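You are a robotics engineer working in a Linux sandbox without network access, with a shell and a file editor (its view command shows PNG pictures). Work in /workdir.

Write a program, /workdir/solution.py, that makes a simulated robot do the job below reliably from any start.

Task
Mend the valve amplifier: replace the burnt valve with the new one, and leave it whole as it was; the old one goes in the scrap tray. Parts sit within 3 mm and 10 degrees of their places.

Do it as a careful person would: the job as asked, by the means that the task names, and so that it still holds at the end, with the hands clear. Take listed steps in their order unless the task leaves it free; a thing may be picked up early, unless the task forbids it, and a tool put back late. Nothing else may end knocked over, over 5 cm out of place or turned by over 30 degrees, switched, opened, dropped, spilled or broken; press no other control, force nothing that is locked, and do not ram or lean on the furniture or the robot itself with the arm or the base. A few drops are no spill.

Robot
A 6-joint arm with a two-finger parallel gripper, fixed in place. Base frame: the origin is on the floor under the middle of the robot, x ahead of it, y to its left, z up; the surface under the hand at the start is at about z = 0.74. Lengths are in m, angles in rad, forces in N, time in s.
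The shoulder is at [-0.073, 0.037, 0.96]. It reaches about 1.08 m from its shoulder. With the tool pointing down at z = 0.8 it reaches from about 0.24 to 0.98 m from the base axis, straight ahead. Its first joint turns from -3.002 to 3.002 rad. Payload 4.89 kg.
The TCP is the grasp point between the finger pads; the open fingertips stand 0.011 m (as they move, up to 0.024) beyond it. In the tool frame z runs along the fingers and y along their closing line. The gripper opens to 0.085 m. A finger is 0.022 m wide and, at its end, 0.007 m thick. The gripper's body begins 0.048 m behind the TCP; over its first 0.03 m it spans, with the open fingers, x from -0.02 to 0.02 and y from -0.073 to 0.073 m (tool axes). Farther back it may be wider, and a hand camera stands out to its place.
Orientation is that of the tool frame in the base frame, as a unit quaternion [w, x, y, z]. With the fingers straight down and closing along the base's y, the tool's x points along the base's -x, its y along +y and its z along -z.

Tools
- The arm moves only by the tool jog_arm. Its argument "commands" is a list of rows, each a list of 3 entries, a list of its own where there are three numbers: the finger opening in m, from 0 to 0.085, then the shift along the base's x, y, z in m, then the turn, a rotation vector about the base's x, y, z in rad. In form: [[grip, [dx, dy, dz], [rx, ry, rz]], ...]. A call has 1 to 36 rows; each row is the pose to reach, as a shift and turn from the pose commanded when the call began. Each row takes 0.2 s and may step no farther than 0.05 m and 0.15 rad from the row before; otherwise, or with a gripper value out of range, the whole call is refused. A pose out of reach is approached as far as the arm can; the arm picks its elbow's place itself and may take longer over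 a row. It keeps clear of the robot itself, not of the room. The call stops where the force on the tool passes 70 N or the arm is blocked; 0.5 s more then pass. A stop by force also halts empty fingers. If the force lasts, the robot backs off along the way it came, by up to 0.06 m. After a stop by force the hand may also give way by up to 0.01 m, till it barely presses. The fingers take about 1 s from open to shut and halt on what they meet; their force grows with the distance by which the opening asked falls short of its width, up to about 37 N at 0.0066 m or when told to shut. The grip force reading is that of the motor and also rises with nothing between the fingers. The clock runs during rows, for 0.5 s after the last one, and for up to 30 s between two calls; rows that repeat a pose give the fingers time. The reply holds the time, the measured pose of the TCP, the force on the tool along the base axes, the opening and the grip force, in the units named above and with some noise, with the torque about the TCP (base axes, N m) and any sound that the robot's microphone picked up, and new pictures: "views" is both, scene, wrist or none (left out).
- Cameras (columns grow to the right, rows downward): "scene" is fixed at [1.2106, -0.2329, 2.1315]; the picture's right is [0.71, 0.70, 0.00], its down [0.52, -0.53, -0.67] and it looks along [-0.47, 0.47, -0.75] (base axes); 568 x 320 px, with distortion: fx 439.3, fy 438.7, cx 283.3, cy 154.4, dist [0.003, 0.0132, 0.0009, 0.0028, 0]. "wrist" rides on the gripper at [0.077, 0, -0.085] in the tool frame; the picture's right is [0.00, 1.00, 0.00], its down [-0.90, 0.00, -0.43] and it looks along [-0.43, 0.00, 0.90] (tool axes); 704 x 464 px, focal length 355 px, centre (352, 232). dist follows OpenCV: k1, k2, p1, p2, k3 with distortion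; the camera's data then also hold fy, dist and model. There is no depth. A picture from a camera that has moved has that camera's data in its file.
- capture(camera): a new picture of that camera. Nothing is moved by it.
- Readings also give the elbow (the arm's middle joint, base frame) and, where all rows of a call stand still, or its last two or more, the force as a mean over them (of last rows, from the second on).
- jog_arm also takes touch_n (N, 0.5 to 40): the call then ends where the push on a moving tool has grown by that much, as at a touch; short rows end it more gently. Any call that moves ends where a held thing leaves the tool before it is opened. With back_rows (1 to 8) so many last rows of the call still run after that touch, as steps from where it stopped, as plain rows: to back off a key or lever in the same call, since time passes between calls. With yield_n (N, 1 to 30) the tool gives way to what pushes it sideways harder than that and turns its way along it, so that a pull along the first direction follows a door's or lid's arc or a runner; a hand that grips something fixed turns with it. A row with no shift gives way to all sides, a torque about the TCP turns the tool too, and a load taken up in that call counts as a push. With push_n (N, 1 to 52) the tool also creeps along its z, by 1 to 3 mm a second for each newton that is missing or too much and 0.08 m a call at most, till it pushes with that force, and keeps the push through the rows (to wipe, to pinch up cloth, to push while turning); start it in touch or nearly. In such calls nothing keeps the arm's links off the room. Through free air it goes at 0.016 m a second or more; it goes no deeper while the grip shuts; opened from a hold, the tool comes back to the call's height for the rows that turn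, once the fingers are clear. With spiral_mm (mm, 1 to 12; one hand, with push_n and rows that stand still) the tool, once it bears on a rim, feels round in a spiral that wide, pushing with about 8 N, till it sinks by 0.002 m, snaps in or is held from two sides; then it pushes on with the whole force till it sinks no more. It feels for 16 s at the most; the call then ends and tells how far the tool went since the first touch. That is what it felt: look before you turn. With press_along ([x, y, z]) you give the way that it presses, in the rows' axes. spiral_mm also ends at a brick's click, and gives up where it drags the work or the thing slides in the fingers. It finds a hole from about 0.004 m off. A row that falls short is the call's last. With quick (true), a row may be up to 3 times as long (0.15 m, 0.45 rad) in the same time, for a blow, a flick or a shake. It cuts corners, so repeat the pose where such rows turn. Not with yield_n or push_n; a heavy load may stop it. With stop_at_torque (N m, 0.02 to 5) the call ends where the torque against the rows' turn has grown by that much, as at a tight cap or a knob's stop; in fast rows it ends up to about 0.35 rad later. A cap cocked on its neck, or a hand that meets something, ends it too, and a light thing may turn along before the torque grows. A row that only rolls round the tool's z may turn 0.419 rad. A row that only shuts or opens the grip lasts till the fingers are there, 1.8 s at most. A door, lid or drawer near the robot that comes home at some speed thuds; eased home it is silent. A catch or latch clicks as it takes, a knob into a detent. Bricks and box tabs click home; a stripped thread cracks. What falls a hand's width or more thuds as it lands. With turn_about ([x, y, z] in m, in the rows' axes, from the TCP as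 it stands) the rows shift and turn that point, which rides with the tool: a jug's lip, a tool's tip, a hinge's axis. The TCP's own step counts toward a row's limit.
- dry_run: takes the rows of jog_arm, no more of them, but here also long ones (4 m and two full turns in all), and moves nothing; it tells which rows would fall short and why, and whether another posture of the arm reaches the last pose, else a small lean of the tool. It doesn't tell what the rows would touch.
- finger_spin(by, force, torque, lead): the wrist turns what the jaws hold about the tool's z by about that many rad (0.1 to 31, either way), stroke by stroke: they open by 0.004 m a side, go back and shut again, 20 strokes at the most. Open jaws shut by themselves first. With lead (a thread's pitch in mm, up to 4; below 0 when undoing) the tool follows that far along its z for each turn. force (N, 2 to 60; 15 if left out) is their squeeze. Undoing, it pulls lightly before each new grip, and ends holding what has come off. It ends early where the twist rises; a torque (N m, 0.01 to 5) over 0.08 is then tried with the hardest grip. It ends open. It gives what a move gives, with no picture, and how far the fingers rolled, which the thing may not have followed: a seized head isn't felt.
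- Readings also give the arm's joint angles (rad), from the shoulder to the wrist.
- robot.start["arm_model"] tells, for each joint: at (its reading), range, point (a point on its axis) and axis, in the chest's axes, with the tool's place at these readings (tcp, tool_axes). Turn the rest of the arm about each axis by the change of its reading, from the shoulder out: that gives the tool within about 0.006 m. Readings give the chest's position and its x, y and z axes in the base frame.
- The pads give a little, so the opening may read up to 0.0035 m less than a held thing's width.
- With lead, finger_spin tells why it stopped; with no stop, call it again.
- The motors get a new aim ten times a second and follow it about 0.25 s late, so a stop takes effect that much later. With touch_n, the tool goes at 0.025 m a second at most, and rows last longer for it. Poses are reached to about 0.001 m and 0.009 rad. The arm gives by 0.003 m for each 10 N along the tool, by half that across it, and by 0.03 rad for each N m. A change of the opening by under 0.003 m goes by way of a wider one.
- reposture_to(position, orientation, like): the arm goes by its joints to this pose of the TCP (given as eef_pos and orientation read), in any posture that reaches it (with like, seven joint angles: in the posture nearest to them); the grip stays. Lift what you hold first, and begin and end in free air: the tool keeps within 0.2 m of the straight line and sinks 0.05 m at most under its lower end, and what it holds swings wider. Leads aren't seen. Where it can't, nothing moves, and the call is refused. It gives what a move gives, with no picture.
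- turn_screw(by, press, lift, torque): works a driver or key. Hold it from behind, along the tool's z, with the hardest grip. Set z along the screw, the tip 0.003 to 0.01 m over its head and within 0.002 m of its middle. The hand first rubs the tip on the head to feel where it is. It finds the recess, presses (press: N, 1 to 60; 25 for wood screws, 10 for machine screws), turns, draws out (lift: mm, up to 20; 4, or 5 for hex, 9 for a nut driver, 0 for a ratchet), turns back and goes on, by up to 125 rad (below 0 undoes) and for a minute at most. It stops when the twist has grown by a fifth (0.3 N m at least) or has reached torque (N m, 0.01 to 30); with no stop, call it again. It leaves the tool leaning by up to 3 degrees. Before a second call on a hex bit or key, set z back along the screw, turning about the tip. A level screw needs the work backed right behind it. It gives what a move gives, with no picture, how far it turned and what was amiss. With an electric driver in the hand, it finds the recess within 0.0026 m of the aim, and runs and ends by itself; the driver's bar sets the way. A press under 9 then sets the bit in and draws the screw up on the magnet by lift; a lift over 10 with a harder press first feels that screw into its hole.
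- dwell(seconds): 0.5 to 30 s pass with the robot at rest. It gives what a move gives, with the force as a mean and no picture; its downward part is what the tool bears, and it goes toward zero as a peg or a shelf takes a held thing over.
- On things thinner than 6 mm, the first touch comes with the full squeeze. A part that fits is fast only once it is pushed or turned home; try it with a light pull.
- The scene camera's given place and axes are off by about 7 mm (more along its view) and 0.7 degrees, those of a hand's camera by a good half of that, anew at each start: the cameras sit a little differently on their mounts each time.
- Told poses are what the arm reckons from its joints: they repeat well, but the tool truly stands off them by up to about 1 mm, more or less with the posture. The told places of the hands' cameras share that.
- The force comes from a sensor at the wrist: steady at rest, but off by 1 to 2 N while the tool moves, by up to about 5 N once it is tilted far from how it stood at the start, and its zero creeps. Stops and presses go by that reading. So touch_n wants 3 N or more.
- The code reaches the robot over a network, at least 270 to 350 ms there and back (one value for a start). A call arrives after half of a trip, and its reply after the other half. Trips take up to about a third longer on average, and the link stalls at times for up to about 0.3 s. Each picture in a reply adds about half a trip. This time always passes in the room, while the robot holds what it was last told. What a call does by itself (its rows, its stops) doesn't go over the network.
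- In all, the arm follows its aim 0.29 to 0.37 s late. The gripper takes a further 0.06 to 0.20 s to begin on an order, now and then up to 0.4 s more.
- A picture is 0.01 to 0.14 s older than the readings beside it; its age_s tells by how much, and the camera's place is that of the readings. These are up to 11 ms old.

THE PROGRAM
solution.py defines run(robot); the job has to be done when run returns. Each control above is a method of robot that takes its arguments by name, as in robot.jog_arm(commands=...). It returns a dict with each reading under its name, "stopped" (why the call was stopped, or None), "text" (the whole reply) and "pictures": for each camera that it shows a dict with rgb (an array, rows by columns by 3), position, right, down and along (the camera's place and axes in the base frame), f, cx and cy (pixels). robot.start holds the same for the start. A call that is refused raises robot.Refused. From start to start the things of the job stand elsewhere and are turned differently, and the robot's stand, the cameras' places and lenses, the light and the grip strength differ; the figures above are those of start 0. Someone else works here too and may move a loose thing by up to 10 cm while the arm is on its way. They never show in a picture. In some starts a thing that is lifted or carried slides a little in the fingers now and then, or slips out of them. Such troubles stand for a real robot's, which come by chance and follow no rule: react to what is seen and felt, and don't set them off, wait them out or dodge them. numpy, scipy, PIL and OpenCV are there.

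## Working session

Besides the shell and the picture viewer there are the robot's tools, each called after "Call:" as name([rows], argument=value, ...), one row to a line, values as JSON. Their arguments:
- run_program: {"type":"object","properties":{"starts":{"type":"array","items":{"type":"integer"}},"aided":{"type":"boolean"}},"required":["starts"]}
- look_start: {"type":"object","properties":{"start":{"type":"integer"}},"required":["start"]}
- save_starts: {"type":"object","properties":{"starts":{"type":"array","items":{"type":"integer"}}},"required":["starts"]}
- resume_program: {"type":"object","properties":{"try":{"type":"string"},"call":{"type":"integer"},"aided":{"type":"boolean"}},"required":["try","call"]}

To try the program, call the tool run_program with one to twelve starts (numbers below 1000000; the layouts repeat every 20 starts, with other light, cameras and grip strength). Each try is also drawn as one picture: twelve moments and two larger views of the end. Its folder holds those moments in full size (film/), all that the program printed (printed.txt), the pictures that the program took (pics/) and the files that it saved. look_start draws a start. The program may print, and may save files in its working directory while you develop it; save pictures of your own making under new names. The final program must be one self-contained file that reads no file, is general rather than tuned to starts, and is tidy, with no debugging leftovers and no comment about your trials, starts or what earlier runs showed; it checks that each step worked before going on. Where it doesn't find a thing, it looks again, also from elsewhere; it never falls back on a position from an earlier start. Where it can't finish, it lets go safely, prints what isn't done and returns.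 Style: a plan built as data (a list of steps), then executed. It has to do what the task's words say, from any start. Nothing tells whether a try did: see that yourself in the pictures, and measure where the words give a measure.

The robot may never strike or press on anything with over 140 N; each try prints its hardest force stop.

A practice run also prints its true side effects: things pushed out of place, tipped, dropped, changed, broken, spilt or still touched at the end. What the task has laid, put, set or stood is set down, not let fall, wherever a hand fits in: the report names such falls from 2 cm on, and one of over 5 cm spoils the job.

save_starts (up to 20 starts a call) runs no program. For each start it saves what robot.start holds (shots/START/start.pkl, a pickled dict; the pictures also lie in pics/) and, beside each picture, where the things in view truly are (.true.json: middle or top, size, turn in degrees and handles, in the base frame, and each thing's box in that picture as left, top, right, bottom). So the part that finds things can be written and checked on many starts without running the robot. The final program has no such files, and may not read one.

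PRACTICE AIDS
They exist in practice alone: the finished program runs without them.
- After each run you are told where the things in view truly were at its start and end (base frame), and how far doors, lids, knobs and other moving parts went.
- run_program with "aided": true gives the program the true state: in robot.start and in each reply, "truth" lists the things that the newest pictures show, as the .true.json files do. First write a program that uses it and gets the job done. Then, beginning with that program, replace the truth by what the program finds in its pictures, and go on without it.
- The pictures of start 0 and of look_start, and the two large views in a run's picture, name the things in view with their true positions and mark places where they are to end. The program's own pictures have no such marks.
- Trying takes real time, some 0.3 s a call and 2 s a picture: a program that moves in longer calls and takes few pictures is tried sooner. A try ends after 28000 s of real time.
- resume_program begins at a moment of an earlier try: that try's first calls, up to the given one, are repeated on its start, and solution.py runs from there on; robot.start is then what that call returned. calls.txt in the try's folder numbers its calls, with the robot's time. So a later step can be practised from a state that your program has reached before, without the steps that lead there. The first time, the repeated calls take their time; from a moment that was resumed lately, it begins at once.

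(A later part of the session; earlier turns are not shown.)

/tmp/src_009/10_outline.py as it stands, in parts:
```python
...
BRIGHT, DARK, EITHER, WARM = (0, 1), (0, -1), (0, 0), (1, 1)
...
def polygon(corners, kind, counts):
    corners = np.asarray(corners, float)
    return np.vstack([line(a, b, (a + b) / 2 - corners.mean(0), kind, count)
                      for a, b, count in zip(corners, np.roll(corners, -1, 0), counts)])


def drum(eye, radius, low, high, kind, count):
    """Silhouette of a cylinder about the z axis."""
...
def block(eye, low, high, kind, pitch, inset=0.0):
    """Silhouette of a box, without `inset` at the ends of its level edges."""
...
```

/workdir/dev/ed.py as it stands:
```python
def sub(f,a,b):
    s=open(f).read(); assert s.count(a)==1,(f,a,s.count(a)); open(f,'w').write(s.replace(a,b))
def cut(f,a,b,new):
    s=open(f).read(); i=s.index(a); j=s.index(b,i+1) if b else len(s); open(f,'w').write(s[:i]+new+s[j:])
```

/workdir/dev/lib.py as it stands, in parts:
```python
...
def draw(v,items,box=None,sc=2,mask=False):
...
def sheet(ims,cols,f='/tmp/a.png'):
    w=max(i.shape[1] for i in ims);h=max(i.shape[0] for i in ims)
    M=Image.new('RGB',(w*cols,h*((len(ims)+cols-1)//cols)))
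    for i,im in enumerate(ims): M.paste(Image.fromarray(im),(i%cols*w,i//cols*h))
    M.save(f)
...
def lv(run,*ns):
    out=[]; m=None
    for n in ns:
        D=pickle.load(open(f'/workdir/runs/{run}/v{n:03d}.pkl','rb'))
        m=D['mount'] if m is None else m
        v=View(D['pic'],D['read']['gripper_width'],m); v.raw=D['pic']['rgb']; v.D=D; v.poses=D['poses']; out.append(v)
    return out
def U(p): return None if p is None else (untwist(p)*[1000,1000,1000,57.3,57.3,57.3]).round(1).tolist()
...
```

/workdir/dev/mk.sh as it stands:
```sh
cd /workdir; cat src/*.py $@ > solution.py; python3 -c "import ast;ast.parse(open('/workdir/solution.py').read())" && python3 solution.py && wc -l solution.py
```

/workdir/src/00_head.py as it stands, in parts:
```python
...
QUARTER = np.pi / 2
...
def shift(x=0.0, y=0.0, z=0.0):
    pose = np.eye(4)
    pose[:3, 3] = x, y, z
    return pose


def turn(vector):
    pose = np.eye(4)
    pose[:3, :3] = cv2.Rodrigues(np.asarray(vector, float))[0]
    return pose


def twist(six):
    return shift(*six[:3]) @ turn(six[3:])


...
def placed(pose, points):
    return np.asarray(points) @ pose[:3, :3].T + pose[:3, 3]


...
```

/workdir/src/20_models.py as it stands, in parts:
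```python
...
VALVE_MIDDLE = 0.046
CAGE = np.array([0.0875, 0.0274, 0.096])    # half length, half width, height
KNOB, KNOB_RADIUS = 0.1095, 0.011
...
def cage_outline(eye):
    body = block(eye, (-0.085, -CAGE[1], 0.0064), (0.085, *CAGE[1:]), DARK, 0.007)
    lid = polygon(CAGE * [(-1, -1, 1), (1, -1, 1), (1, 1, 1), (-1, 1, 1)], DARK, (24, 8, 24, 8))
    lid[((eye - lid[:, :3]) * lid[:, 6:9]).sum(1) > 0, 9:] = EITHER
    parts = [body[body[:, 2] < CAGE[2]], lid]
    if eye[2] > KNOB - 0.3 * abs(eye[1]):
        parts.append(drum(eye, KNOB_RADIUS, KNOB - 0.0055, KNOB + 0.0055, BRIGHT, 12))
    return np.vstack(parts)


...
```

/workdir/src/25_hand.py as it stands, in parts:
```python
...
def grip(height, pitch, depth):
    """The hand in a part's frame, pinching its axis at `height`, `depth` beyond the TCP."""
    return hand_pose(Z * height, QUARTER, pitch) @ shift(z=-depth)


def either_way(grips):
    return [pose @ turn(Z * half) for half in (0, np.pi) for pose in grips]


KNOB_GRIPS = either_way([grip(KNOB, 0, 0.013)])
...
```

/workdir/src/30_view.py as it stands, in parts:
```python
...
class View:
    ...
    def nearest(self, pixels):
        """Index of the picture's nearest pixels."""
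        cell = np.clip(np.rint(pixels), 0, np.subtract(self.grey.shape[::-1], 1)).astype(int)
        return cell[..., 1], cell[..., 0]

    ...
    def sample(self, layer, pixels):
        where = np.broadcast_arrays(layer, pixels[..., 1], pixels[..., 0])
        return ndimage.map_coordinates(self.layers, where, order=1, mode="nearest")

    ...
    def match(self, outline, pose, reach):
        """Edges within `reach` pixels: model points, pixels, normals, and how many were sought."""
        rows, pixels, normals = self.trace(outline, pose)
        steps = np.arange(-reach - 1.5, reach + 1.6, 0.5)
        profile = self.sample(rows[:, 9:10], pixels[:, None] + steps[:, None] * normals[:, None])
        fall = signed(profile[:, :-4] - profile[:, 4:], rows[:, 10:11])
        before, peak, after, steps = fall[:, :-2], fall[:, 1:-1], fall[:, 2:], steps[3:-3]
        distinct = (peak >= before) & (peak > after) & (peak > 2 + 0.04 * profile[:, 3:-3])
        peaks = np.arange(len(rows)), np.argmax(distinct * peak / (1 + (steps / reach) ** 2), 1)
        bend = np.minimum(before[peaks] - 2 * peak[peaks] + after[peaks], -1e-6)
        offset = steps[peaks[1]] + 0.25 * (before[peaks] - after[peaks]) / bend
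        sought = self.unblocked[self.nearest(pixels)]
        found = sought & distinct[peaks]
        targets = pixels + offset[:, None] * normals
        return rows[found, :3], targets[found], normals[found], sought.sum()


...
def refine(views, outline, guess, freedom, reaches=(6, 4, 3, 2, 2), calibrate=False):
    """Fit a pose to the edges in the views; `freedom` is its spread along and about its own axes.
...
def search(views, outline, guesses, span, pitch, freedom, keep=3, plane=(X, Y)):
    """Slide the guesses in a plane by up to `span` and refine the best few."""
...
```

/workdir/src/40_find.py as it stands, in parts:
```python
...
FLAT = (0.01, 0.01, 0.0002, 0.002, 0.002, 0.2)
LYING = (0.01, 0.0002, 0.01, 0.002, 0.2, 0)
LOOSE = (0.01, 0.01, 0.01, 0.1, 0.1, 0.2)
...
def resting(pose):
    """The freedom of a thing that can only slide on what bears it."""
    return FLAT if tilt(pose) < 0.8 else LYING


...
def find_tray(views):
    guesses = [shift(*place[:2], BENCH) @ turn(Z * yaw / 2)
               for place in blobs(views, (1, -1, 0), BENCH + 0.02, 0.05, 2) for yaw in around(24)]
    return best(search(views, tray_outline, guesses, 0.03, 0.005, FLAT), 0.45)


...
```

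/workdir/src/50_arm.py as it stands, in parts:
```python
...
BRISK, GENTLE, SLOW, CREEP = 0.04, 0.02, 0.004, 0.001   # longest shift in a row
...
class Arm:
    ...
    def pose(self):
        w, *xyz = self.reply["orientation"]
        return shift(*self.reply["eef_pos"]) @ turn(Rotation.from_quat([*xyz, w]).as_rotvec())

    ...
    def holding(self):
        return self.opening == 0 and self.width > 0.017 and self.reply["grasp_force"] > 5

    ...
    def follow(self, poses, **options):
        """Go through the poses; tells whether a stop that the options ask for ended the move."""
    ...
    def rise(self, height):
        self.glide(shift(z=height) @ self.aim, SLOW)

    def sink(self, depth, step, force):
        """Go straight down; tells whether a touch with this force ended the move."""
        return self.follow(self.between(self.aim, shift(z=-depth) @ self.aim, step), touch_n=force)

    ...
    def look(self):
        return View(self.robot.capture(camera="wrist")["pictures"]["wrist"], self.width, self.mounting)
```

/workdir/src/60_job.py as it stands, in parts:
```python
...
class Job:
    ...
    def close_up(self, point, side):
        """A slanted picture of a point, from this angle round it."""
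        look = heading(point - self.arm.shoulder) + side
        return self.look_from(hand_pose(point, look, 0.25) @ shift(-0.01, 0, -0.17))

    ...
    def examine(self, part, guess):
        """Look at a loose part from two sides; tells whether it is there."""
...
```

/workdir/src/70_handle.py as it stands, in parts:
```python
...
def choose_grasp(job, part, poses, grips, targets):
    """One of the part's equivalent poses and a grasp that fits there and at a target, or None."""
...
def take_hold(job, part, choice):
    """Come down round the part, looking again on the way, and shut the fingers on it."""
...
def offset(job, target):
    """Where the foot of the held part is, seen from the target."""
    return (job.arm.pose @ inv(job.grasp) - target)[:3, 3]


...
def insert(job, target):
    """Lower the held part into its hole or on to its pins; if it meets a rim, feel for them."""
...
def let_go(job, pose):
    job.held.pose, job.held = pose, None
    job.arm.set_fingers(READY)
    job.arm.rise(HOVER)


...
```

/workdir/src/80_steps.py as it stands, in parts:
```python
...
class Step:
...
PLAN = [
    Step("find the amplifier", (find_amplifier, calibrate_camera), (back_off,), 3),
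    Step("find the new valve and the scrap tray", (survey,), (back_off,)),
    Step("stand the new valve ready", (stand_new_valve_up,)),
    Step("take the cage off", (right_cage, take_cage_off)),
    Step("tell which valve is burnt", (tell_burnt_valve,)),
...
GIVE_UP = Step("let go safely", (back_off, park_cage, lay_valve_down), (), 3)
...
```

Call:
resume_program(try="014_start100", call=105, aided=true)

```text
start 100: the program ran to its end; ended at 270 s after 11 calls; force stops 0; side effects: none; picture: runs/015_start100/film.png
truly, at the start (base frame, m): valve middle [0.472, 0.57, 0.832], turned 0.0 degrees; valve middle [0.53, 0.57, 0.832], turned 0.0 degrees; valve middle [0.479, 0.462, 0.786], turned 72.0 degrees; valve cage middle [0.53, 0.57, 0.854], turned 0.0 degrees; burnt valve middle [0.588, 0.57, 0.832], turned 0.0 degrees; scrap top [0.68, 0.43, 0.744], turned 0.0 degrees; valve stand middle [0.36, 0.44, 0.752], turned 0.0 degrees; amplifier chassis middle [0.53, 0.603, 0.799], turned 0.0 degrees; leaflet middle [0.474, 0.811, 0.873], turned -2.0 degrees; scrap tray middle [0.68, 0.43, 0.756], turned 0.0 degrees
truly, at the end (base frame, m): valve middle [0.472, 0.57, 0.832], turned 0.0 degrees; valve middle [0.53, 0.57, 0.832], turned 0.0 degrees; valve middle [0.588, 0.57, 0.832], turned 0.0 degrees; valve cage middle [0.091, 0.505, 0.798], turned 8.0 degrees; burnt valve middle [0.668, 0.42, 0.759], turned -87.0 degrees; scrap top [0.68, 0.43, 0.744], turned 0.0 degrees; blue power lead middle [0.04, 0.722, 0.742]; orange power lead middle [0.11, 0.752, 0.742]; valve stand middle [0.36, 0.44, 0.752], turned 0.0 degrees; green power plug middle [-0.013, 0.78, 0.745], turned 0.0 degrees; blue power plug middle [0.057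, 0.84, 0.745], turned 0.0 degrees; blue power plug middle [0.023, 0.84, 0.745], turned 0.0 degrees
```

```bash
cd /workdir && grep -v '^ *$' runs/015_start100/printed.txt | cut -c1-170
```

```text
  choose cage ([89.7, 488.3, 818.4, -180.0, -0.0, 0.1], [0.0, 0.0, 78.0, 180.0, 0.0, 0.0]) 0.0
   jog 106 t 248.0 1  [588.9, 519.7, 950.1, 90.3, 8.7, -0.1] w 0.0752 0.1 F [-1.07, 0.09, -0.08]  
   jog 107 t 253.8 24  [90.2, 488.7, 868.0, 179.8, 0.0, -0.0] w 0.0752 0.0 F [-0.5, 0.3, 0.4]  
   pic 108 valve [0.588, 0.57, 0.832] 0.0 0 | valve cage [0.089, 0.489, 0.798] 0.0 0 | burnt valve [0.668, 0.42, 0.759] -87.0 92 | scrap [0.68, 0.43, 0.744] 0.0 None
   jog 109 t 257.8 13 4 [89.9, 488.5, 818.1, 179.8, 0.0, -0.0] w 0.0752 0.1 F [-0.5, -0.2, 0.7]  
   pic 110 
   jog 111 t 260.6 1  [89.9, 488.4, 818.2, -179.9, 0.1, -0.1] w 0.056 32.9 F [-0.37, -0.01, 0.87]  
   jog 112 t 262.9 7  [89.8, 488.4, 843.5, -179.9, -0.0, -0.1] w 0.056 32.4 F [-0.4, -0.2, -3.3]  
   pic 113 valve cage [0.089, 0.489, 0.823] 0.0 0
   jog 114 t 266.5 10  [89.9, 488.0, 963.0, -179.9, 0.1, -0.1] w 0.056 32.8 F [-0.4, -0.7, -3.1]  
   jog 115 t 269.1 24  [111.9, 503.5, 963.9, -179.9, 0.1, -0.1] w 0.0 26.6 F [-0.1, -0.6, 0.5] thud stopped in row 9: the held thing left th
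Setback (t): the part slipped out of the fingers.
STEP t False call 115
   pic 116 valve cage [0.091, 0.505, 0.798] 8.0 0
STEP let go safely True call 116
Not done: t.
```

```bash
cd /workdir && cat > /tmp/u.py <<'E'
exec(open('/workdir/dev/lib.py').read())
ims=[]
p=shift(0.0953,0.4717,0.7678)@turn(Z*0.03)@turn(X*QUARTER)
for n in (140,142):
    v,=lv('014_start100',n)
    v.raw=np.clip(255*(v.raw/255)**0.55,0,255).astype(np.uint8)
    ims.append(draw(v,[(cage_outline,p)],box=140,sc=2.5))
v,=lv('014_start100',120); ims.append(draw(v,[(tray_outline,shift(0.7107,0.4297,0.74))],box=(424,150,704,430),sc=2.5))
v,=lv('014_start118',141); ims.append(draw(v,[],box=(212,100,492,380),sc=2.5))
sheet(ims,2)
E
python3 /tmp/u.py
```

```text
(no output)
```

View /tmp/a.png

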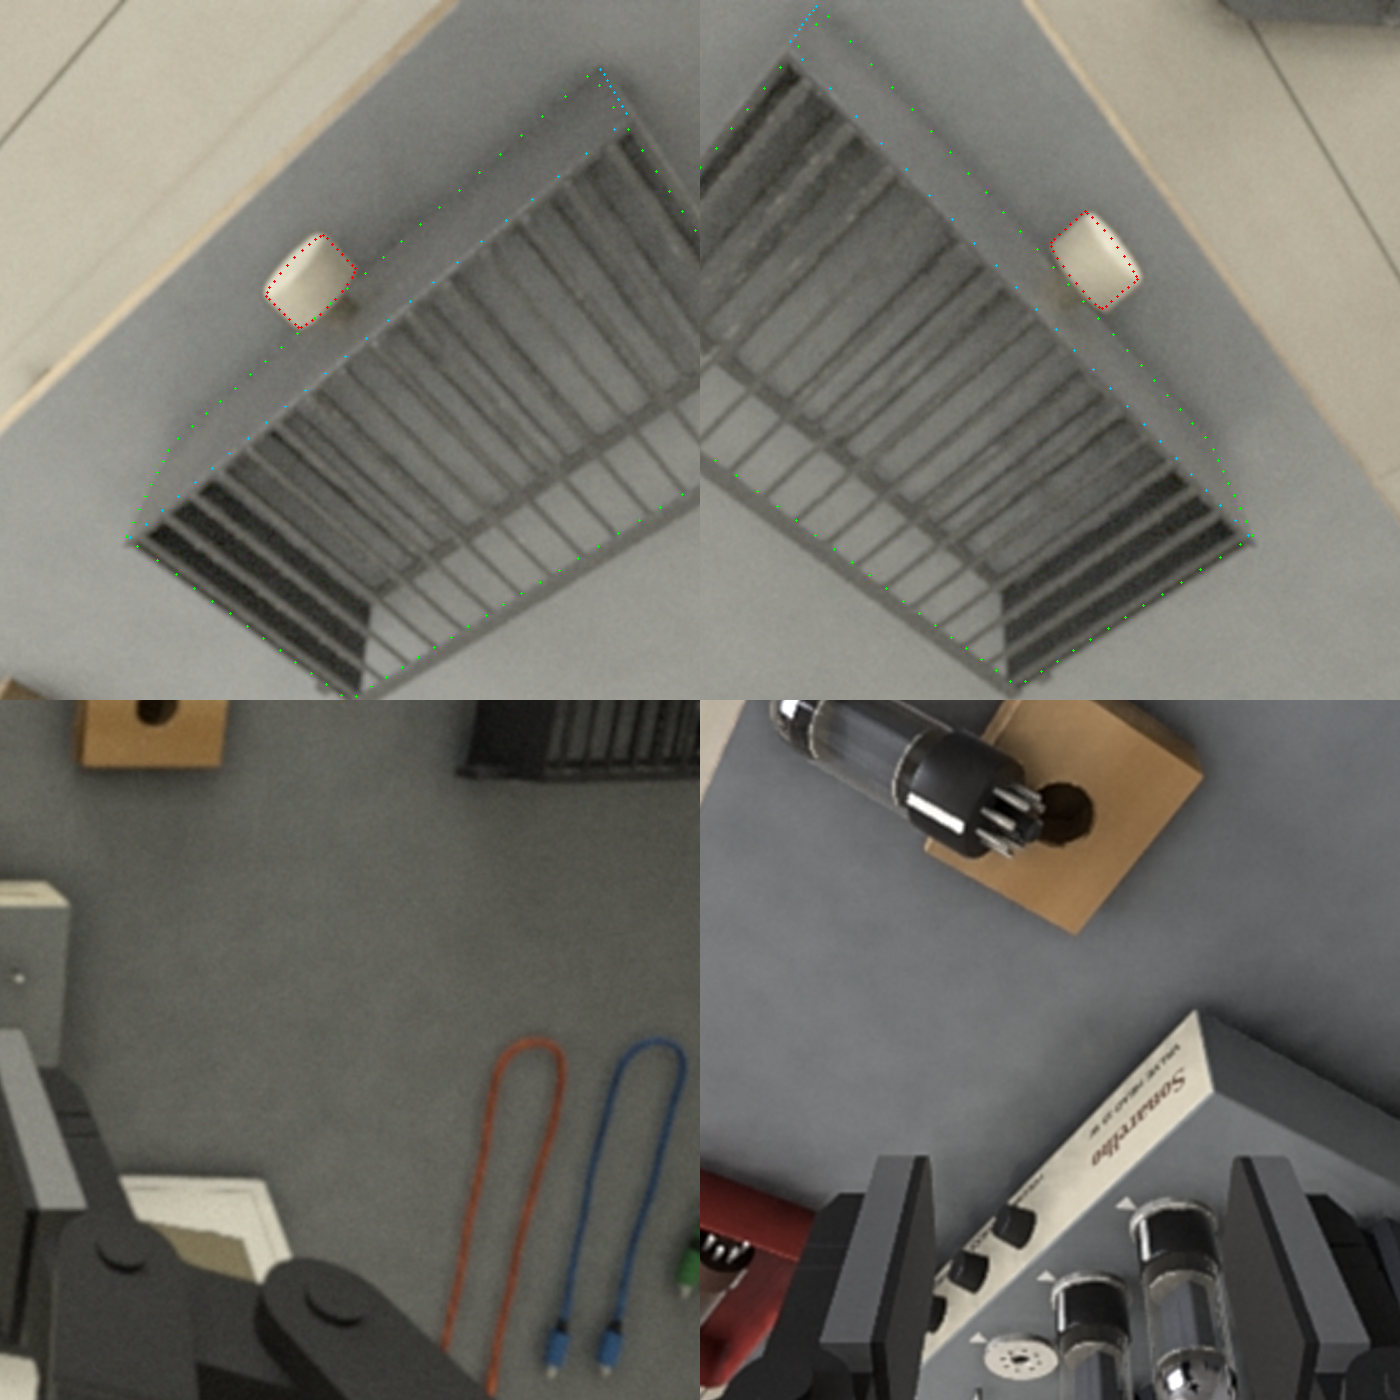

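```bash
cd /workdir && cp -r src /tmp/src_014 && cat > /tmp/ev.py <<'E'
exec(open('/workdir/dev/lib.py').read())
def P(*u): return twist(np.array(u)/[1000,1000,1000,57.3,57.3,57.3])
R=(12,8,6,4,3,2,2)
cases=[('T cage side','014_start100',(140,142),cage_outline,P(94.3, 471.9, 767.7, 89.8, 1.6, 1.6)),
('T cage side','014_start100',(180,182),cage_outline,P(93.3, 484.2, 767.4, 89.8, 1, 1)),
('F cage','014_start100',(132,136),cage_outline,P(97.5, 250.7, 767.4,-90,0,0)),
('F cage','014_start100',(180,182),cage_outline,P(95.3, 486.4, 755.8, 55.2, -0.5, 1.8)),
('F burnt','014_start118',(66,68),burnt_valve_outline,P(411.1, 635.2, 813.9, -47.6, 97.5, -94.4)),
('T burnt','014_start118',(81,83),burnt_valve_outline,P(489.0, 620.1, 786.6,0,0,0)),
('F valve','014_start118',(141,143),valve_outline,P(263.3, 490.4, 750.1,0,0,0)),
]
for name,run,ns,o,p in cases:
    vs=lv(run,*ns)
    print(name,[(round(s,2),U(inv(p)@q)) for q,s in (refine(vs,o,p,f,R) for f in (resting(p),LOOSE))])
import re
rows={}
for run in sorted(glob.glob('runs/01[24]_*')):
    run=run[5:]; L=open(f'runs/{run}/printed.txt').read().split('\n'); n=None
    for l in L:
        if l.startswith('Setback'): break
        m=re.match(r'   pic (\d+)',l)
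        if m: n=int(m[1]); done=set()
        m=re.match(r'  fit (confirm|regauge|check_seated) (\w+) ([\d.]+) (\[.*?\])',l)
        if m and (m[1],m[2]) not in done:
            done.add((m[1],m[2])); v=lv(run,n); p=P(*eval(m[4]))
            q,s=refine(v,globals()[m[2]+'_outline'],p,(.002,.002,.001,.01,.01,.01),(2,2))
            rows.setdefault((m[1],m[2]),[]).append((float(m[3]),s))
for k,r in rows.items(): print(k,len(r),np.percentile(r,[0,10,50],axis=0).T.round(2).tolist())
E
grep -n "pic" runs/014_start118/printed.txt | sed -n 18,32p | cut -c1-20 | tr '\n' ' '
python3 - <<'E'
import sys; sys.path.insert(0,'/workdir/dev')
from ed import *
f='/workdir/src/30_view.py'
sub(f,'''        sought = self.unblocked[self.nearest(pixels)]
        found = sought & distinct[peaks]
        targets = pixels + offset[:, None] * normals
''','''        targets, along = pixels + offset[:, None] * normals, normals[:, ::-1] * (1.5, -1.5)
        skew = self.sample(rows[:, 9], targets + along) - self.sample(rows[:, 9], targets - along)
        sought = self.unblocked[self.nearest(pixels)]
        found = sought & distinct[peaks] & (np.abs(skew) < 1.5 + 0.5 * peak[peaks])
''')
E
python3 /tmp/ev.py
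```

```text
89:   pic 51  104:   pic 60  106:   pic 62  108:   pic 64  121:   pic 66  123:   pic 68  132:   pic 72  141:   pic 75  143:   pic 77  145:   pic 79  158:   pic 81  160:   pic 83  167:   pic 85  172:   pic 88  183:   pic 97 burnt  T cage side [(np.float64(0.44), [0.0, 0.3, 0.0, -0.2, -0.0, -0.0]), (np.float64(0.5), [0.0, -3.1, 1.1, -2.6, -0.1, -0.7])]
T cage side [(np.float64(0.36), [1.7, 0.2, -2.2, -0.1, -0.6, 0.0]), (np.float64(0.53), [1.5, -3.0, -1.1, -2.7, -0.5, 0.8])]
F cage [(np.float64(0.22), [0.1, -0.0, -6.3, 0.0, -0.1, 0.0]), (np.float64(0.42), [2.4, 4.0, -8.5, 4.6, 0.1, -2.0])]
F cage [(np.float64(0.22), [-0.2, -0.1, 0.0, -0.0, 0.1, 0.0]), (np.float64(0.34), [-0.0, -2.6, 0.1, -3.1, 0.9, -1.8])]
F burnt [(np.float64(0.16), [2.2, 0.0, 0.8, -0.0, -2.9, -0.0]), (np.float64(0.21), [-1.7, 2.8, 0.6, -1.9, 0.7, -0.0])]
T burnt [(np.float64(0.82), [-0.1, -0.1, 0.0, 0.0, -0.0, -0.6]), (np.float64(0.81), [-0.1, 0.0, 0.1, 0.2, -0.0, -0.7])]
F valve [(np.float64(0.04), [-4.5, 6.0, -0.0, -0.0, -0.0, 0.0]), (np.float64(0.07), [-1.3, 0.3, 8.7, -5.2, -0.1, 0.2])]
('confirm', 'valve') 67 [[0.46, 0.58, 0.65], [0.44, 0.54, 0.6]]
('regauge', 'valve') 34 [[0.66, 0.73, 0.79], [0.53, 0.66, 0.74]]
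('confirm', 'stand') 3 [[0.86, 0.87, 0.89], [0.89, 0.9, 0.95]]
('confirm', 'cage') 84 [[0.84, 0.86, 0.91], [0.8, 0.82, 0.86]]
('regauge', 'cage') 44 [[0.25, 0.65, 0.92], [0.18, 0.62, 0.85]]
('confirm', 'burnt_valve') 32 [[0.67, 0.73, 0.78], [0.69, 0.72, 0.76]]
('regauge', 'burnt_valve') 15 [[0.7, 0.74, 0.8], [0.53, 0.61, 0.69]]
('confirm', 'tray') 15 [[0.45, 0.48, 0.71], [0.41, 0.5, 0.75]]
('confirm', 'open_amplifier') 87 [[0.73, 0.81, 0.9], [0.64, 0.69, 0.88]]
('check_seated', 'striped_valve') 15 [[0.81, 0.86, 0.91], [0.74, 0.75, 0.8]]
('check_seated', 'cage') 14 [[0.71, 0.72, 0.78], [0.66, 0.69, 0.72]]
```

```bash
cd /workdir && cat > /tmp/u.py <<'E'
exec(open('/workdir/dev/lib.py').read())
import re
def P(*u): return twist(np.array(u)/[1000,1000,1000,57.3,57.3,57.3])
def mk(L,w,z):
    def o(eye):
        body = block(eye, (-L, -w, z), (L, w, CAGE[2]), DARK, 0.007)
        lid = polygon(CAGE * [(-1, -1, 1), (1, -1, 1), (1, 1, 1), (-1, 1, 1)], DARK, (24, 8, 24, 8))
        lid[((eye - lid[:, :3]) * lid[:, 6:9]).sum(1) > 0, 9:] = EITHER
        parts = [body[body[:, 2] < CAGE[2]], lid]
        if eye[2] > KNOB - 0.3 * abs(eye[1]):
            parts.append(drum(eye, KNOB_RADIUS, KNOB - 0.0055, KNOB + 0.0055, BRIGHT, 12))
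        return np.vstack(parts)
    return o
C=[(lv('014_start100',140,142),P(94.3, 471.9, 768, 89.8, 1.6, 1.6),LYING),(lv('014_start100',180,182),P(95, 485, 768, 89.8, 1, 1),LYING),(lv('014_start100',164,167),P(95.3, 471.9, 768, 89.8, 1.6, 1.6),LYING)]
for run in ['014_start100','014_start103','014_start106','012_start13']:
    n=None;out=[]
    for l in open(f'runs/{run}/printed.txt'):
        m=re.match(r'   pic (\d+)',l)
        if m: n=int(m[1])
        m=re.match(r'  fit confirm cage ([\d.]+) (\[.*?\])',l)
        if m and eval(m[2])[2]<745: out.append((n,P(*eval(m[2]))))
    ns=sorted({n for n,_ in out})[:3]
    C.append((lv(run,*ns),out[0][1],FLAT))
for w in (0.024,0.025,0.026,0.0274):
    for z in (0.0,0.002,0.004,0.0064):
        print(w,z,[round(float(refine(v,mk(0.085,w,z),p,f)[1]),2) for v,p,f in C])
E
python3 /tmp/u.py
```

```text
0.024 0.0 [0.39, 0.39, 0.77, 0.76, 0.79, 0.75, 0.77]
0.024 0.002 [0.37, 0.36, 0.77, 0.77, 0.79, 0.74, 0.76]
0.024 0.004 [0.38, 0.36, 0.77, 0.77, 0.79, 0.74, 0.76]
0.024 0.0064 [0.38, 0.36, 0.77, 0.77, 0.79, 0.72, 0.76]
0.025 0.0 [0.48, 0.51, 0.8, 0.71, 0.84, 0.8, 0.78]
0.025 0.002 [0.38, 0.37, 0.76, 0.68, 0.8, 0.76, 0.77]
0.025 0.004 [0.39, 0.37, 0.77, 0.73, 0.8, 0.72, 0.78]
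0.025 0.0064 [0.38, 0.38, 0.77, 0.78, 0.8, 0.76, 0.78]
0.026 0.0 [0.54, 0.54, 0.77, 0.78, 0.75, 0.71, 0.79]
0.026 0.002 [0.37, 0.36, 0.81, 0.75, 0.76, 0.73, 0.75]
0.026 0.004 [0.36, 0.37, 0.76, 0.75, 0.8, 0.75, 0.76]
0.026 0.0064 [0.37, 0.38, 0.77, 0.69, 0.78, 0.76, 0.71]
0.0274 0.0 [0.6, 0.59, 0.81, 0.88, 0.84, 0.9, 0.86]
0.0274 0.002 [0.49, 0.52, 0.76, 0.84, 0.86, 0.82, 0.82]
0.0274 0.004 [0.45, 0.45, 0.81, 0.89, 0.93, 0.85, 0.87]
0.0274 0.0064 [0.46, 0.47, 0.76, 0.88, 0.92, 0.84, 0.87]
```

```bash
cd /workdir && cat > /tmp/u.py <<'E'
exec(open('/workdir/dev/lib.py').read())
ims=[]
v,=lv('014_start100',120); ims.append(draw(v,[(tray_outline,shift(0.6805,0.4287,0.74))],sc=1,mask=True))
ims.append(draw(v,[(tray_outline,shift(0.6805,0.4287,0.74))],box=(60,30,294,184),sc=3))
v,=lv('014_start100',122); ims.append(draw(v,[(tray_outline,shift(0.6805,0.4287,0.74))],sc=1))
v,=lv('014_start118',125); ims.append(draw(v,[(tray_outline,shift(0.579,0.481,0.74))],box=(60,30,294,184),sc=3))
sheet(ims,2)
E
python3 /tmp/u.py
```

```text
(no output)
```

View /tmp/a.png

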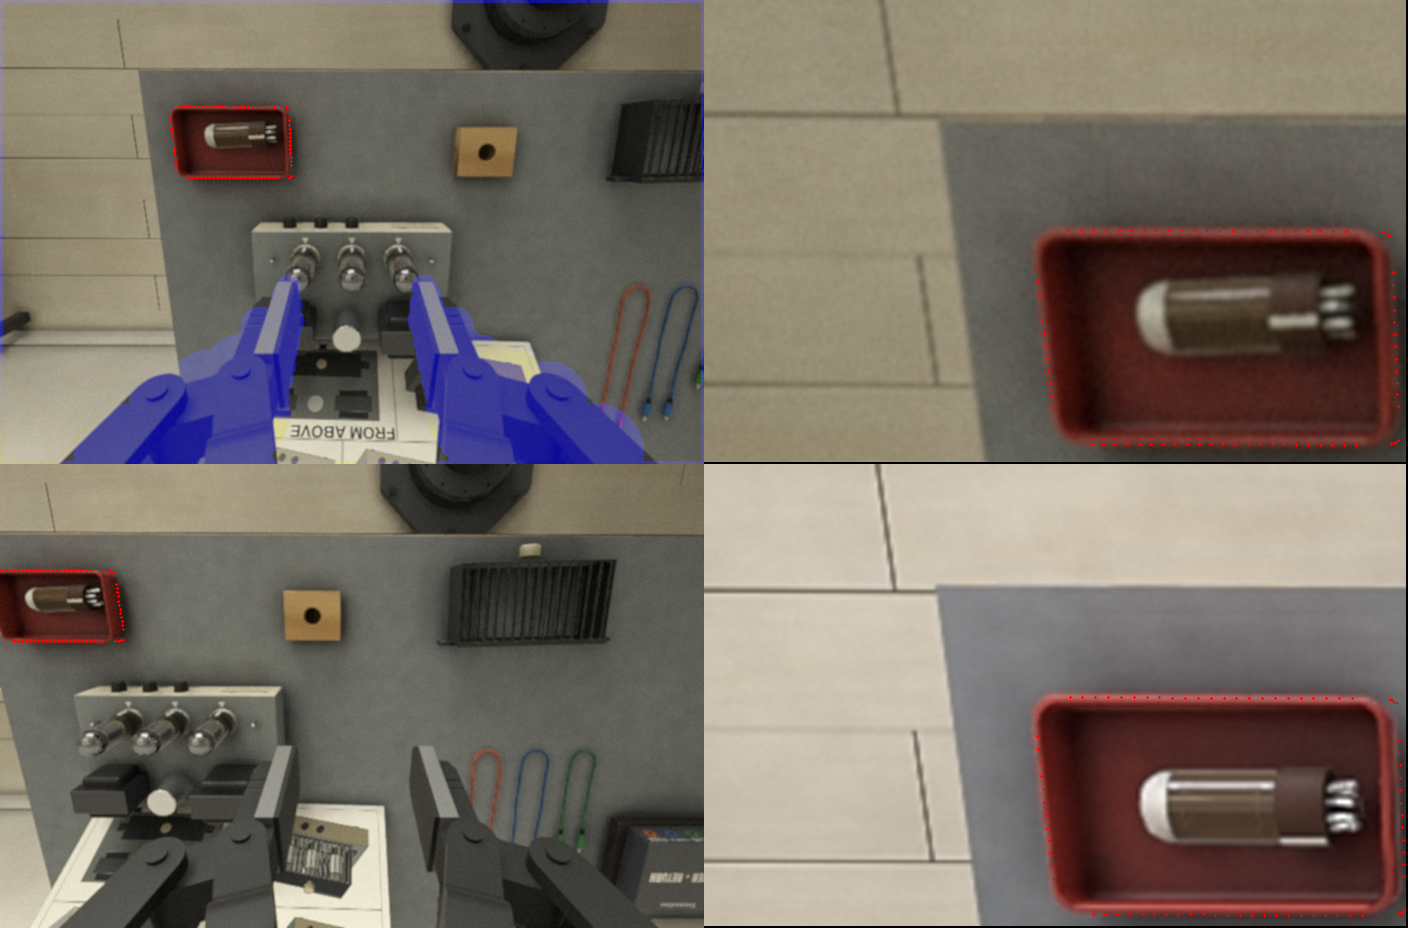

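```bash
cd /workdir && python3 - <<'E'
import sys; sys.path.insert(0,'/workdir/dev')
from ed import *
sub('src/20_models.py','''    body = block(eye, (-0.085, -CAGE[1], 0.0064), (0.085, *CAGE[1:]), DARK, 0.007)
''','''    foot = 0.0064 if eye[2] > abs(eye[1]) else 0     # from above, the lowest rail mirrors what it stands on
    body = block(eye, (-0.085, -CAGE[1], foot), (0.085, *CAGE[1:]), DARK, 0.007)
''')
sub('src/40_find.py','search(views, tray_outline, guesses, 0.03, 0.005, FLAT)','search(views, tray_outline, guesses, 0.06, 0.005, FLAT)')
sub('src/50_arm.py',''' and self.width > 0.017 and self.reply["grasp_force"] > 5''',''' and self.width > 0.017''')
E
cat > /tmp/body.py <<'E'

def body_test(job):
    cage=job.cage; arm=job.arm
    arm.aim=arm.pose
    print(job.examine(cage,shift(0.095,0.485,0.768)@turn(X*QUARTER)))
    ch=choose_grasp(job, cage, [cage.pose], either_way([turn(Z*np.pi)@grip(KNOB+0.001,QUARTER,0.013)]), [cage.pose])
    take_hold(job,cage,ch)
    for i in range(6):
        arm.rise(0.025); print(arm.reply['moment']); arm.look()
    arm.sink(0.16,SLOW,3); arm.look()
PLAN[:]=[Step('t',(body_test,),(),1)]
GIVE_UP.actions=(lambda job:job.arm.look(),)
E
python3 dev/resume.py 014_start100 182 /tmp/body.py
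```

```text
1500 solution.py
```

Call:
resume_program(try="014_start100", call=182, aided=true)

```text
start 100: the program ran to its end; ended at 460 s after 11 calls; force stops 1, the hardest at 127 N; side effects: none; picture: runs/016_start100/film.png
truly, at the start (base frame, m): valve middle [0.472, 0.57, 0.832], turned 0.0 degrees; valve middle [0.53, 0.57, 0.832], turned 0.0 degrees; valve middle [0.479, 0.462, 0.786], turned 72.0 degrees; valve cage middle [0.53, 0.57, 0.854], turned 0.0 degrees; burnt valve middle [0.588, 0.57, 0.832], turned 0.0 degrees; scrap top [0.68, 0.43, 0.744], turned 0.0 degrees; valve stand middle [0.36, 0.44, 0.752], turned 0.0 degrees; amplifier chassis middle [0.53, 0.603, 0.799], turned 0.0 degrees; leaflet middle [0.474, 0.811, 0.873], turned -2.0 degrees; scrap tray middle [0.68, 0.43, 0.756], turned 0.0 degrees
truly, at the end (base frame, m): valve middle [0.472, 0.57, 0.832], turned 0.0 degrees; valve middle [0.53, 0.57, 0.832], turned 0.0 degrees; valve middle [0.588, 0.57, 0.832], turned 0.0 degrees; valve cage middle [0.336, 0.58, 0.832], turned -2.0 degrees; burnt valve middle [0.668, 0.42, 0.759], turned -87.0 degrees; scrap top [0.68, 0.43, 0.744], turned 0.0 degrees; valve stand middle [0.36, 0.44, 0.752], turned 0.0 degrees; blue power lead middle [0.04, 0.722, 0.742]; orange power lead middle [0.11, 0.752, 0.742]
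```

```bash
cd /workdir && grep -v '^ *$' runs/016_start100/printed.txt | cut -c1-150 | tail -28
```

```text
   jog 183 t 429.3 1  [152.1, 594.1, 782.5, 151.4, -55.1, -0.6] w 0.0419 0.1 F [0.8, 0.9, -0.6]  
   jog 184 t 435.0 24  [94.9, 472.8, 885.4, 83.4, -7.8, 0.0] w 0.0419 0.0 F [-0.5, 0.5, 0.1]  
   jog 185 t 438.9 15  [74.3, 413.5, 935.4, 51.3, 14.3, -0.1] w 0.0419 0.0 F [-1.1, 0.2, -0.2]  
   pic 186 valve [0.588, 0.57, 0.832] 0.0 0 | valve cage [0.336, 0.58, 0.832] -2.0 21 | burnt valve [0.668, 0.42, 0.759] -87.0 92 | scrap [0.68, 0.43,
   jog 187 t 444.4 20  [118.3, 416.8, 934.6, 137.2, 14.5, -0.1] w 0.0419 0.0 F [-1.4, -0.1, 0.6]  
   pic 188 
  fit <genexpr> cage 0.0 [95.0, 485.0, 768.0, 90.0, 0.0, 0.0] d [0.0, 0.0, 0.0, 0.0, 0.0, 0.0]
  fit <genexpr> cage 0.0 [95.0, 485.0, 768.0, 90.0, 0.0, 0.0] d [0.0, 0.0, 0.0, 0.0, 0.0, 0.0]
False
  choose cage ([95.0, 374.5, 781.0, -90.0, -0.0, 0.0], [0.0, 13.0, 110.5, -90.0, 90.0, 0.0]) 0.0
   jog 189 t 450.6 24  [108.1, 400.1, 894.2, 48.8, 8.7, 0.1] w 0.0419 0.1 F [-0.6, -0.3, 0.4]  
   jog 190 t 456.4 24  [95.7, 376.0, 835.8, -78.6, 0.9, 0.3] w 0.0419 0.0 F [-0.7, 0.3, 0.1]  
   jog 191 t 458.9 8  [94.5, 374.8, 830.9, -89.8, 0.1, 0.4] w 0.0419 0.1 F [-0.6, 0.1, 0.3]  
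   pic 192 
  fit confirm cage 0.0 [95.0, 485.0, 768.0, 90.0, 0.0, 0.0] d [0.0, 0.0, 0.0, 0.0, 0.0, 0.0]
  fit confirm cage 0.0 [95.0, 485.0, 768.0, 90.0, 0.0, 0.0] d [0.0, 0.0, 0.0, 0.0, 0.0, 0.0]
Setback (t): the cage is no longer where it was.
STEP t False call 192
   pic 193 
STEP let go safely True call 193
Not done: t.
```

```bash
cd /workdir && cat > /tmp/body.py <<'E'

def body_test(job):
    cage=job.cage; arm=job.arm
    take_hold(job,cage,(cage.pose,KNOB_GRIPS[0]))
    edge=shift(y=CAGE[1]); st=[edge@turn(-X*a)@inv(edge) for a in np.linspace(0,0.6,12)]
    arm.follow([cage.pose@s@job.grasp for s in st[1:]])
    p=cage.pose@edge@turn(-X*QUARTER)@inv(edge)
    let_go(job,p)
    v=[job.close_up(placed(p, Z * VALVE_MIDDLE), 0.3)]
    p=search(v,cage_outline,[p],0.03,0.003,LYING)[0][0]
    print(job.examine(cage,p))
    ch=choose_grasp(job, cage, [cage.pose], either_way([grip(KNOB+0.001,QUARTER,0.013)])[1:], [cage.pose])
    take_hold(job,cage,ch)
    for i in range(5):
        arm.rise(0.025); print(arm.reply['moment']); arm.look()
    arm.sink(0.16,SLOW,3); arm.look()
PLAN[:]=[Step('t',(body_test,),(),1)]
GIVE_UP.actions=(lambda job:job.arm.look(),)
E
python3 dev/resume.py 014_start100 42 /tmp/body.py
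```

```text
1506 solution.py
```

Call:
resume_program(try="014_start100", call=42, aided=true)

```text
start 100: the program ran to its end; ended at 158 s after 27 calls; force stops 0; side effects: none; picture: runs/017_start100/film.png
truly, at the start (base frame, m): valve middle [0.472, 0.57, 0.832], turned 0.0 degrees; valve middle [0.53, 0.57, 0.832], turned 0.0 degrees; valve middle [0.479, 0.462, 0.786], turned 72.0 degrees; valve cage middle [0.53, 0.57, 0.854], turned 0.0 degrees; burnt valve middle [0.588, 0.57, 0.832], turned 0.0 degrees; scrap top [0.68, 0.43, 0.744], turned 0.0 degrees; valve stand middle [0.36, 0.44, 0.752], turned 0.0 degrees; amplifier chassis middle [0.53, 0.603, 0.799], turned 0.0 degrees; leaflet middle [0.474, 0.811, 0.873], turned -2.0 degrees; scrap tray middle [0.68, 0.43, 0.756], turned 0.0 degrees
truly, at the end (base frame, m): valve middle [0.472, 0.57, 0.832], turned 0.0 degrees; valve middle [0.53, 0.57, 0.832], turned 0.0 degrees; valve middle [0.479, 0.462, 0.786], turned 72.0 degrees; valve cage middle [0.088, 0.572, 0.768], turned 0.0 degrees; burnt valve middle [0.588, 0.57, 0.832], turned 0.0 degrees; scrap top [0.68, 0.43, 0.744], turned 0.0 degrees; blue power lead middle [0.04, 0.722, 0.742]; orange power lead middle [0.11, 0.752, 0.742]; valve stand middle [0.36, 0.44, 0.752], turned 0.0 degrees; leaflet middle [0.474, 0.811, 0.873], turned -2.0 degrees; amplifier chassis middle [0.53, 0.603, 0.799], turned 0.0 degrees
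```

```bash
cd /workdir && grep -v '^ *$' runs/017_start100/printed.txt | cut -c1-150 | tail -32
```

```text
   jog 51 t 115.8 1  [88.5, 563.3, 858.2, 90.3, -34.4, 0.1] w 0.0416 0.0 F [1.35, 1.14, 0.77]  
   jog 52 t 119.3 13  [89.4, 563.0, 906.5, 90.3, -34.4, 0.1] w 0.0416 0.0 F [0.8, 1.2, -0.3]  
   jog 53 t 123.3 15  [96.8, 531.1, 934.5, 103.9, 14.0, 0.0] w 0.0416 0.1 F [-1.4, -0.7, -0.2]  
   pic 54 valve cage [0.088, 0.571, 0.768] 0.0 90
  search cage 1 [([91.2, 512.1, 767.6], 0.52)] 0.0
   jog 55 t 127.1 12  [71.1, 532.5, 934.6, 52.5, 14.3, -0.1] w 0.0416 0.0 F [-0.6, -0.4, 0.0]  
   pic 56 
   jog 57 t 132.5 20  [114.7, 536.4, 934.8, 138.3, 14.3, -0.2] w 0.0416 0.1 F [-1.5, -0.6, 0.7]  
   pic 58 
  fit <genexpr> cage 0.46 [88.8, 512.3, 767.6, -90.2, -0.2, 0.2] d [-2.4, 0.0, 0.2, 0.0, 0.1, -0.0]
  fit <genexpr> cage 0.56 [88.4, 513.4, 767.9, -92.2, 0.5, 1.6] d [-2.8, -0.3, 1.3, -2.0, -0.3, 1.4]
True
  choose cage ([88.2, 622.8, 780.2, -89.7, 0.2, 0.0], [-0.0, -13.0, 110.5, -90.0, -90.0, 0.0]) 0.0
   jog 59 t 138.7 24  [105.7, 571.1, 894.5, 49.4, 8.7, 0.2] w 0.0416 0.1 F [-0.4, -0.3, 0.1]  
   jog 60 t 144.5 24  [90.2, 618.9, 835.1, -78.3, 0.9, -0.2] w 0.0416 0.1 F [-0.1, -0.4, 0.4]  
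   jog 61 t 147.0 8  [88.6, 623.0, 829.8, -89.7, 0.3, -0.0] w 0.0416 0.1 F [-0.1, -0.2, 0.6]  
   pic 62 
  fit confirm cage 0.69 [88.6, 510.4, 767.8, -90.0, -0.1, 0.1] d [-0.2, -0.3, -1.9, 0.1, 0.2, 0.0]
  fit confirm cage 0.69 [88.5, 510.5, 767.8, -90.0, -0.1, 0.1] d [-0.2, -0.3, -1.8, 0.1, 0.2, 0.0]
   jog 63 t 148.6 1  [88.1, 621.0, 831.2, -89.7, 0.3, -0.0] w 0.0416 0.1 F [-0.5, 0.2, 0.0]  
   jog 64 t 152.1 13 4 [88.4, 620.9, 781.1, -89.7, 0.3, -0.0] w 0.0416 0.1 F [-0.4, -0.2, 0.2]  
   pic 65 
  fit confirm cage 0.81 [88.2, 510.6, 767.9, -90.0, -0.1, 0.0] d [-0.4, -0.0, 0.2, 0.1, 0.1, 0.0]
  fit confirm cage 0.81 [88.2, 510.6, 767.9, -90.0, -0.1, 0.0] d [-0.4, -0.0, 0.2, 0.1, 0.0, 0.0]
   jog 66 t 153.7 1  [88.4, 620.9, 781.2, -89.7, 0.3, -0.0] w 0.0416 0.1 F [-0.6, 0.0, 0.2]  
   jog 67 t 155.4 1  [87.4, 621.4, 781.2, -89.6, 0.1, 0.2] w 0.0216 33.2 F [0.11, -0.27, 0.33]  
   jog 68 t 157.7 7  [87.7, 621.3, 805.4, -89.7, 0.2, -0.0] w 0.0 26.8 F [-0.7, -0.2, -0.7]  
Setback (t): the part slipped out of the fingers.
STEP t False call 68
   pic 69 valve cage [0.088, 0.572, 0.768] 0.0 90
STEP let go safely True call 69
Not done: t.
```

```bash
cd /workdir && grep "STEP take the cage" runs/014_start119/printed.txt; python3 dev/resume.py 014_start119 $(grep "STEP take the cage" runs/014_start119/printed.txt | awk '{print $NF}') /tmp/body.py
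```

```text
STEP take the cage off True call 42
1506 solution.py
```

Call:
resume_program(try="014_start119", call=42, aided=true)

```text
start 119: the program ran to its end; ended at 181 s after 37 calls; force stops 0; side effects: va cage is still touched; picture: runs/018_start119/film.png
truly, at the start (base frame, m): valve middle [0.522, 0.62, 0.832], turned 0.0 degrees; valve middle [0.58, 0.62, 0.832], turned 0.0 degrees; valve middle [0.499, 0.51, 0.786], turned 124.0 degrees; valve cage middle [0.58, 0.62, 0.854], turned 0.0 degrees; burnt valve middle [0.638, 0.62, 0.832], turned 0.0 degrees; scrap top [0.73, 0.48, 0.744], turned 0.0 degrees; valve stand middle [0.41, 0.49, 0.752], turned 0.0 degrees
truly, at the end (base frame, m): valve middle [0.522, 0.62, 0.832], turned 0.0 degrees; valve middle [0.58, 0.62, 0.832], turned 0.0 degrees; valve middle [0.499, 0.51, 0.786], turned 124.0 degrees; valve cage middle [0.14, 0.626, 0.789], turned 0.0 degrees; burnt valve middle [0.638, 0.62, 0.832], turned 0.0 degrees; scrap top [0.73, 0.48, 0.744], turned 0.0 degrees; blue power lead middle [0.09, 0.772, 0.742]; orange power lead middle [0.16, 0.802, 0.742]; green power plug middle [0.036, 0.83, 0.745], turned 0.0 degrees; blue power plug middle [0.107, 0.89, 0.745], turned 0.0 degrees; blue power plug middle [0.073, 0.89, 0.745], turned 0.0 degrees; orange power plug middle [0.143, 0.95, 0.745], turned 0.0 degrees; orange power plug middle [0.177, 0.95, 0.745], turned 0.0 degrees; valve stand middle [0.41, 0.49, 0.752], turned 0.0 degrees; amplifier chassis middle [0.58, 0.654, 0.799], turned 0.0 degrees
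```

```bash
cd /workdir && grep -v '^ *$' runs/018_start119/printed.txt | cut -c1-130 | tail -22
```

```text
  fit confirm cage 0.82 [141.0, 564.2, 767.0, -89.9, 0.3, -0.3] d [-0.0, -0.1, -0.0, 0.0, 0.0, -0.0]
   jog 66 t 158.0 1  [140.9, 674.8, 780.3, -90.2, 0.0, -0.2] w 0.0417 0.1 F [0.0, -0.6, 0.2]  
   jog 67 t 159.7 1  [140.9, 674.8, 780.4, -90.2, 0.0, -0.2] w 0.0216 34.6 F [0.12, -0.72, 0.37]  
   jog 68 t 162.2 7  [141.7, 674.2, 805.3, -90.2, -0.1, -0.1] w 0.0216 35.0 F [-0.3, -1.3, -2.9]  
[0.23, 0.0, -0.01]
   pic 69 valve cage [0.141, 0.623, 0.781] 0.0 76
   jog 70 t 165.2 7  [141.6, 674.9, 829.8, -90.2, -0.2, -0.1] w 0.0216 35.0 F [0.1, -0.9, -3.6]  
[0.27, 0.01, -0.03]
   pic 71 valve cage [0.141, 0.627, 0.798] 0.0 66
   jog 72 t 168.1 7  [141.2, 674.5, 854.7, -90.2, -0.2, -0.1] w 0.0216 35.1 F [-0.5, -0.7, -3.5]  
[0.24, -0.09, -0.01]
   pic 73 valve cage [0.14, 0.626, 0.823] 0.0 66
   jog 74 t 171.1 7  [141.5, 674.3, 880.2, -90.2, -0.2, -0.1] w 0.0216 34.9 F [-0.2, -1.0, -3.3]  
[0.29, -0.03, -0.01]
   pic 75 valve cage [0.14, 0.626, 0.848] 0.0 66
   jog 76 t 174.0 7  [141.3, 675.1, 905.4, -90.2, -0.2, -0.1] w 0.0216 34.7 F [-0.2, -0.7, -2.8]  
[0.24, -0.04, -0.02]
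   pic 77 valve cage [0.14, 0.627, 0.874] 0.0 65
   jog 78 t 180.2 24 3 [141.0, 674.2, 820.8, -90.2, -0.2, -0.1] w 0.0216 34.4 F [-0.4, -0.6, -3.1]  stopped in row 24: the force o
   pic 79 valve cage [0.14, 0.626, 0.789] 0.0 66
STEP t True call 79
Done.
```

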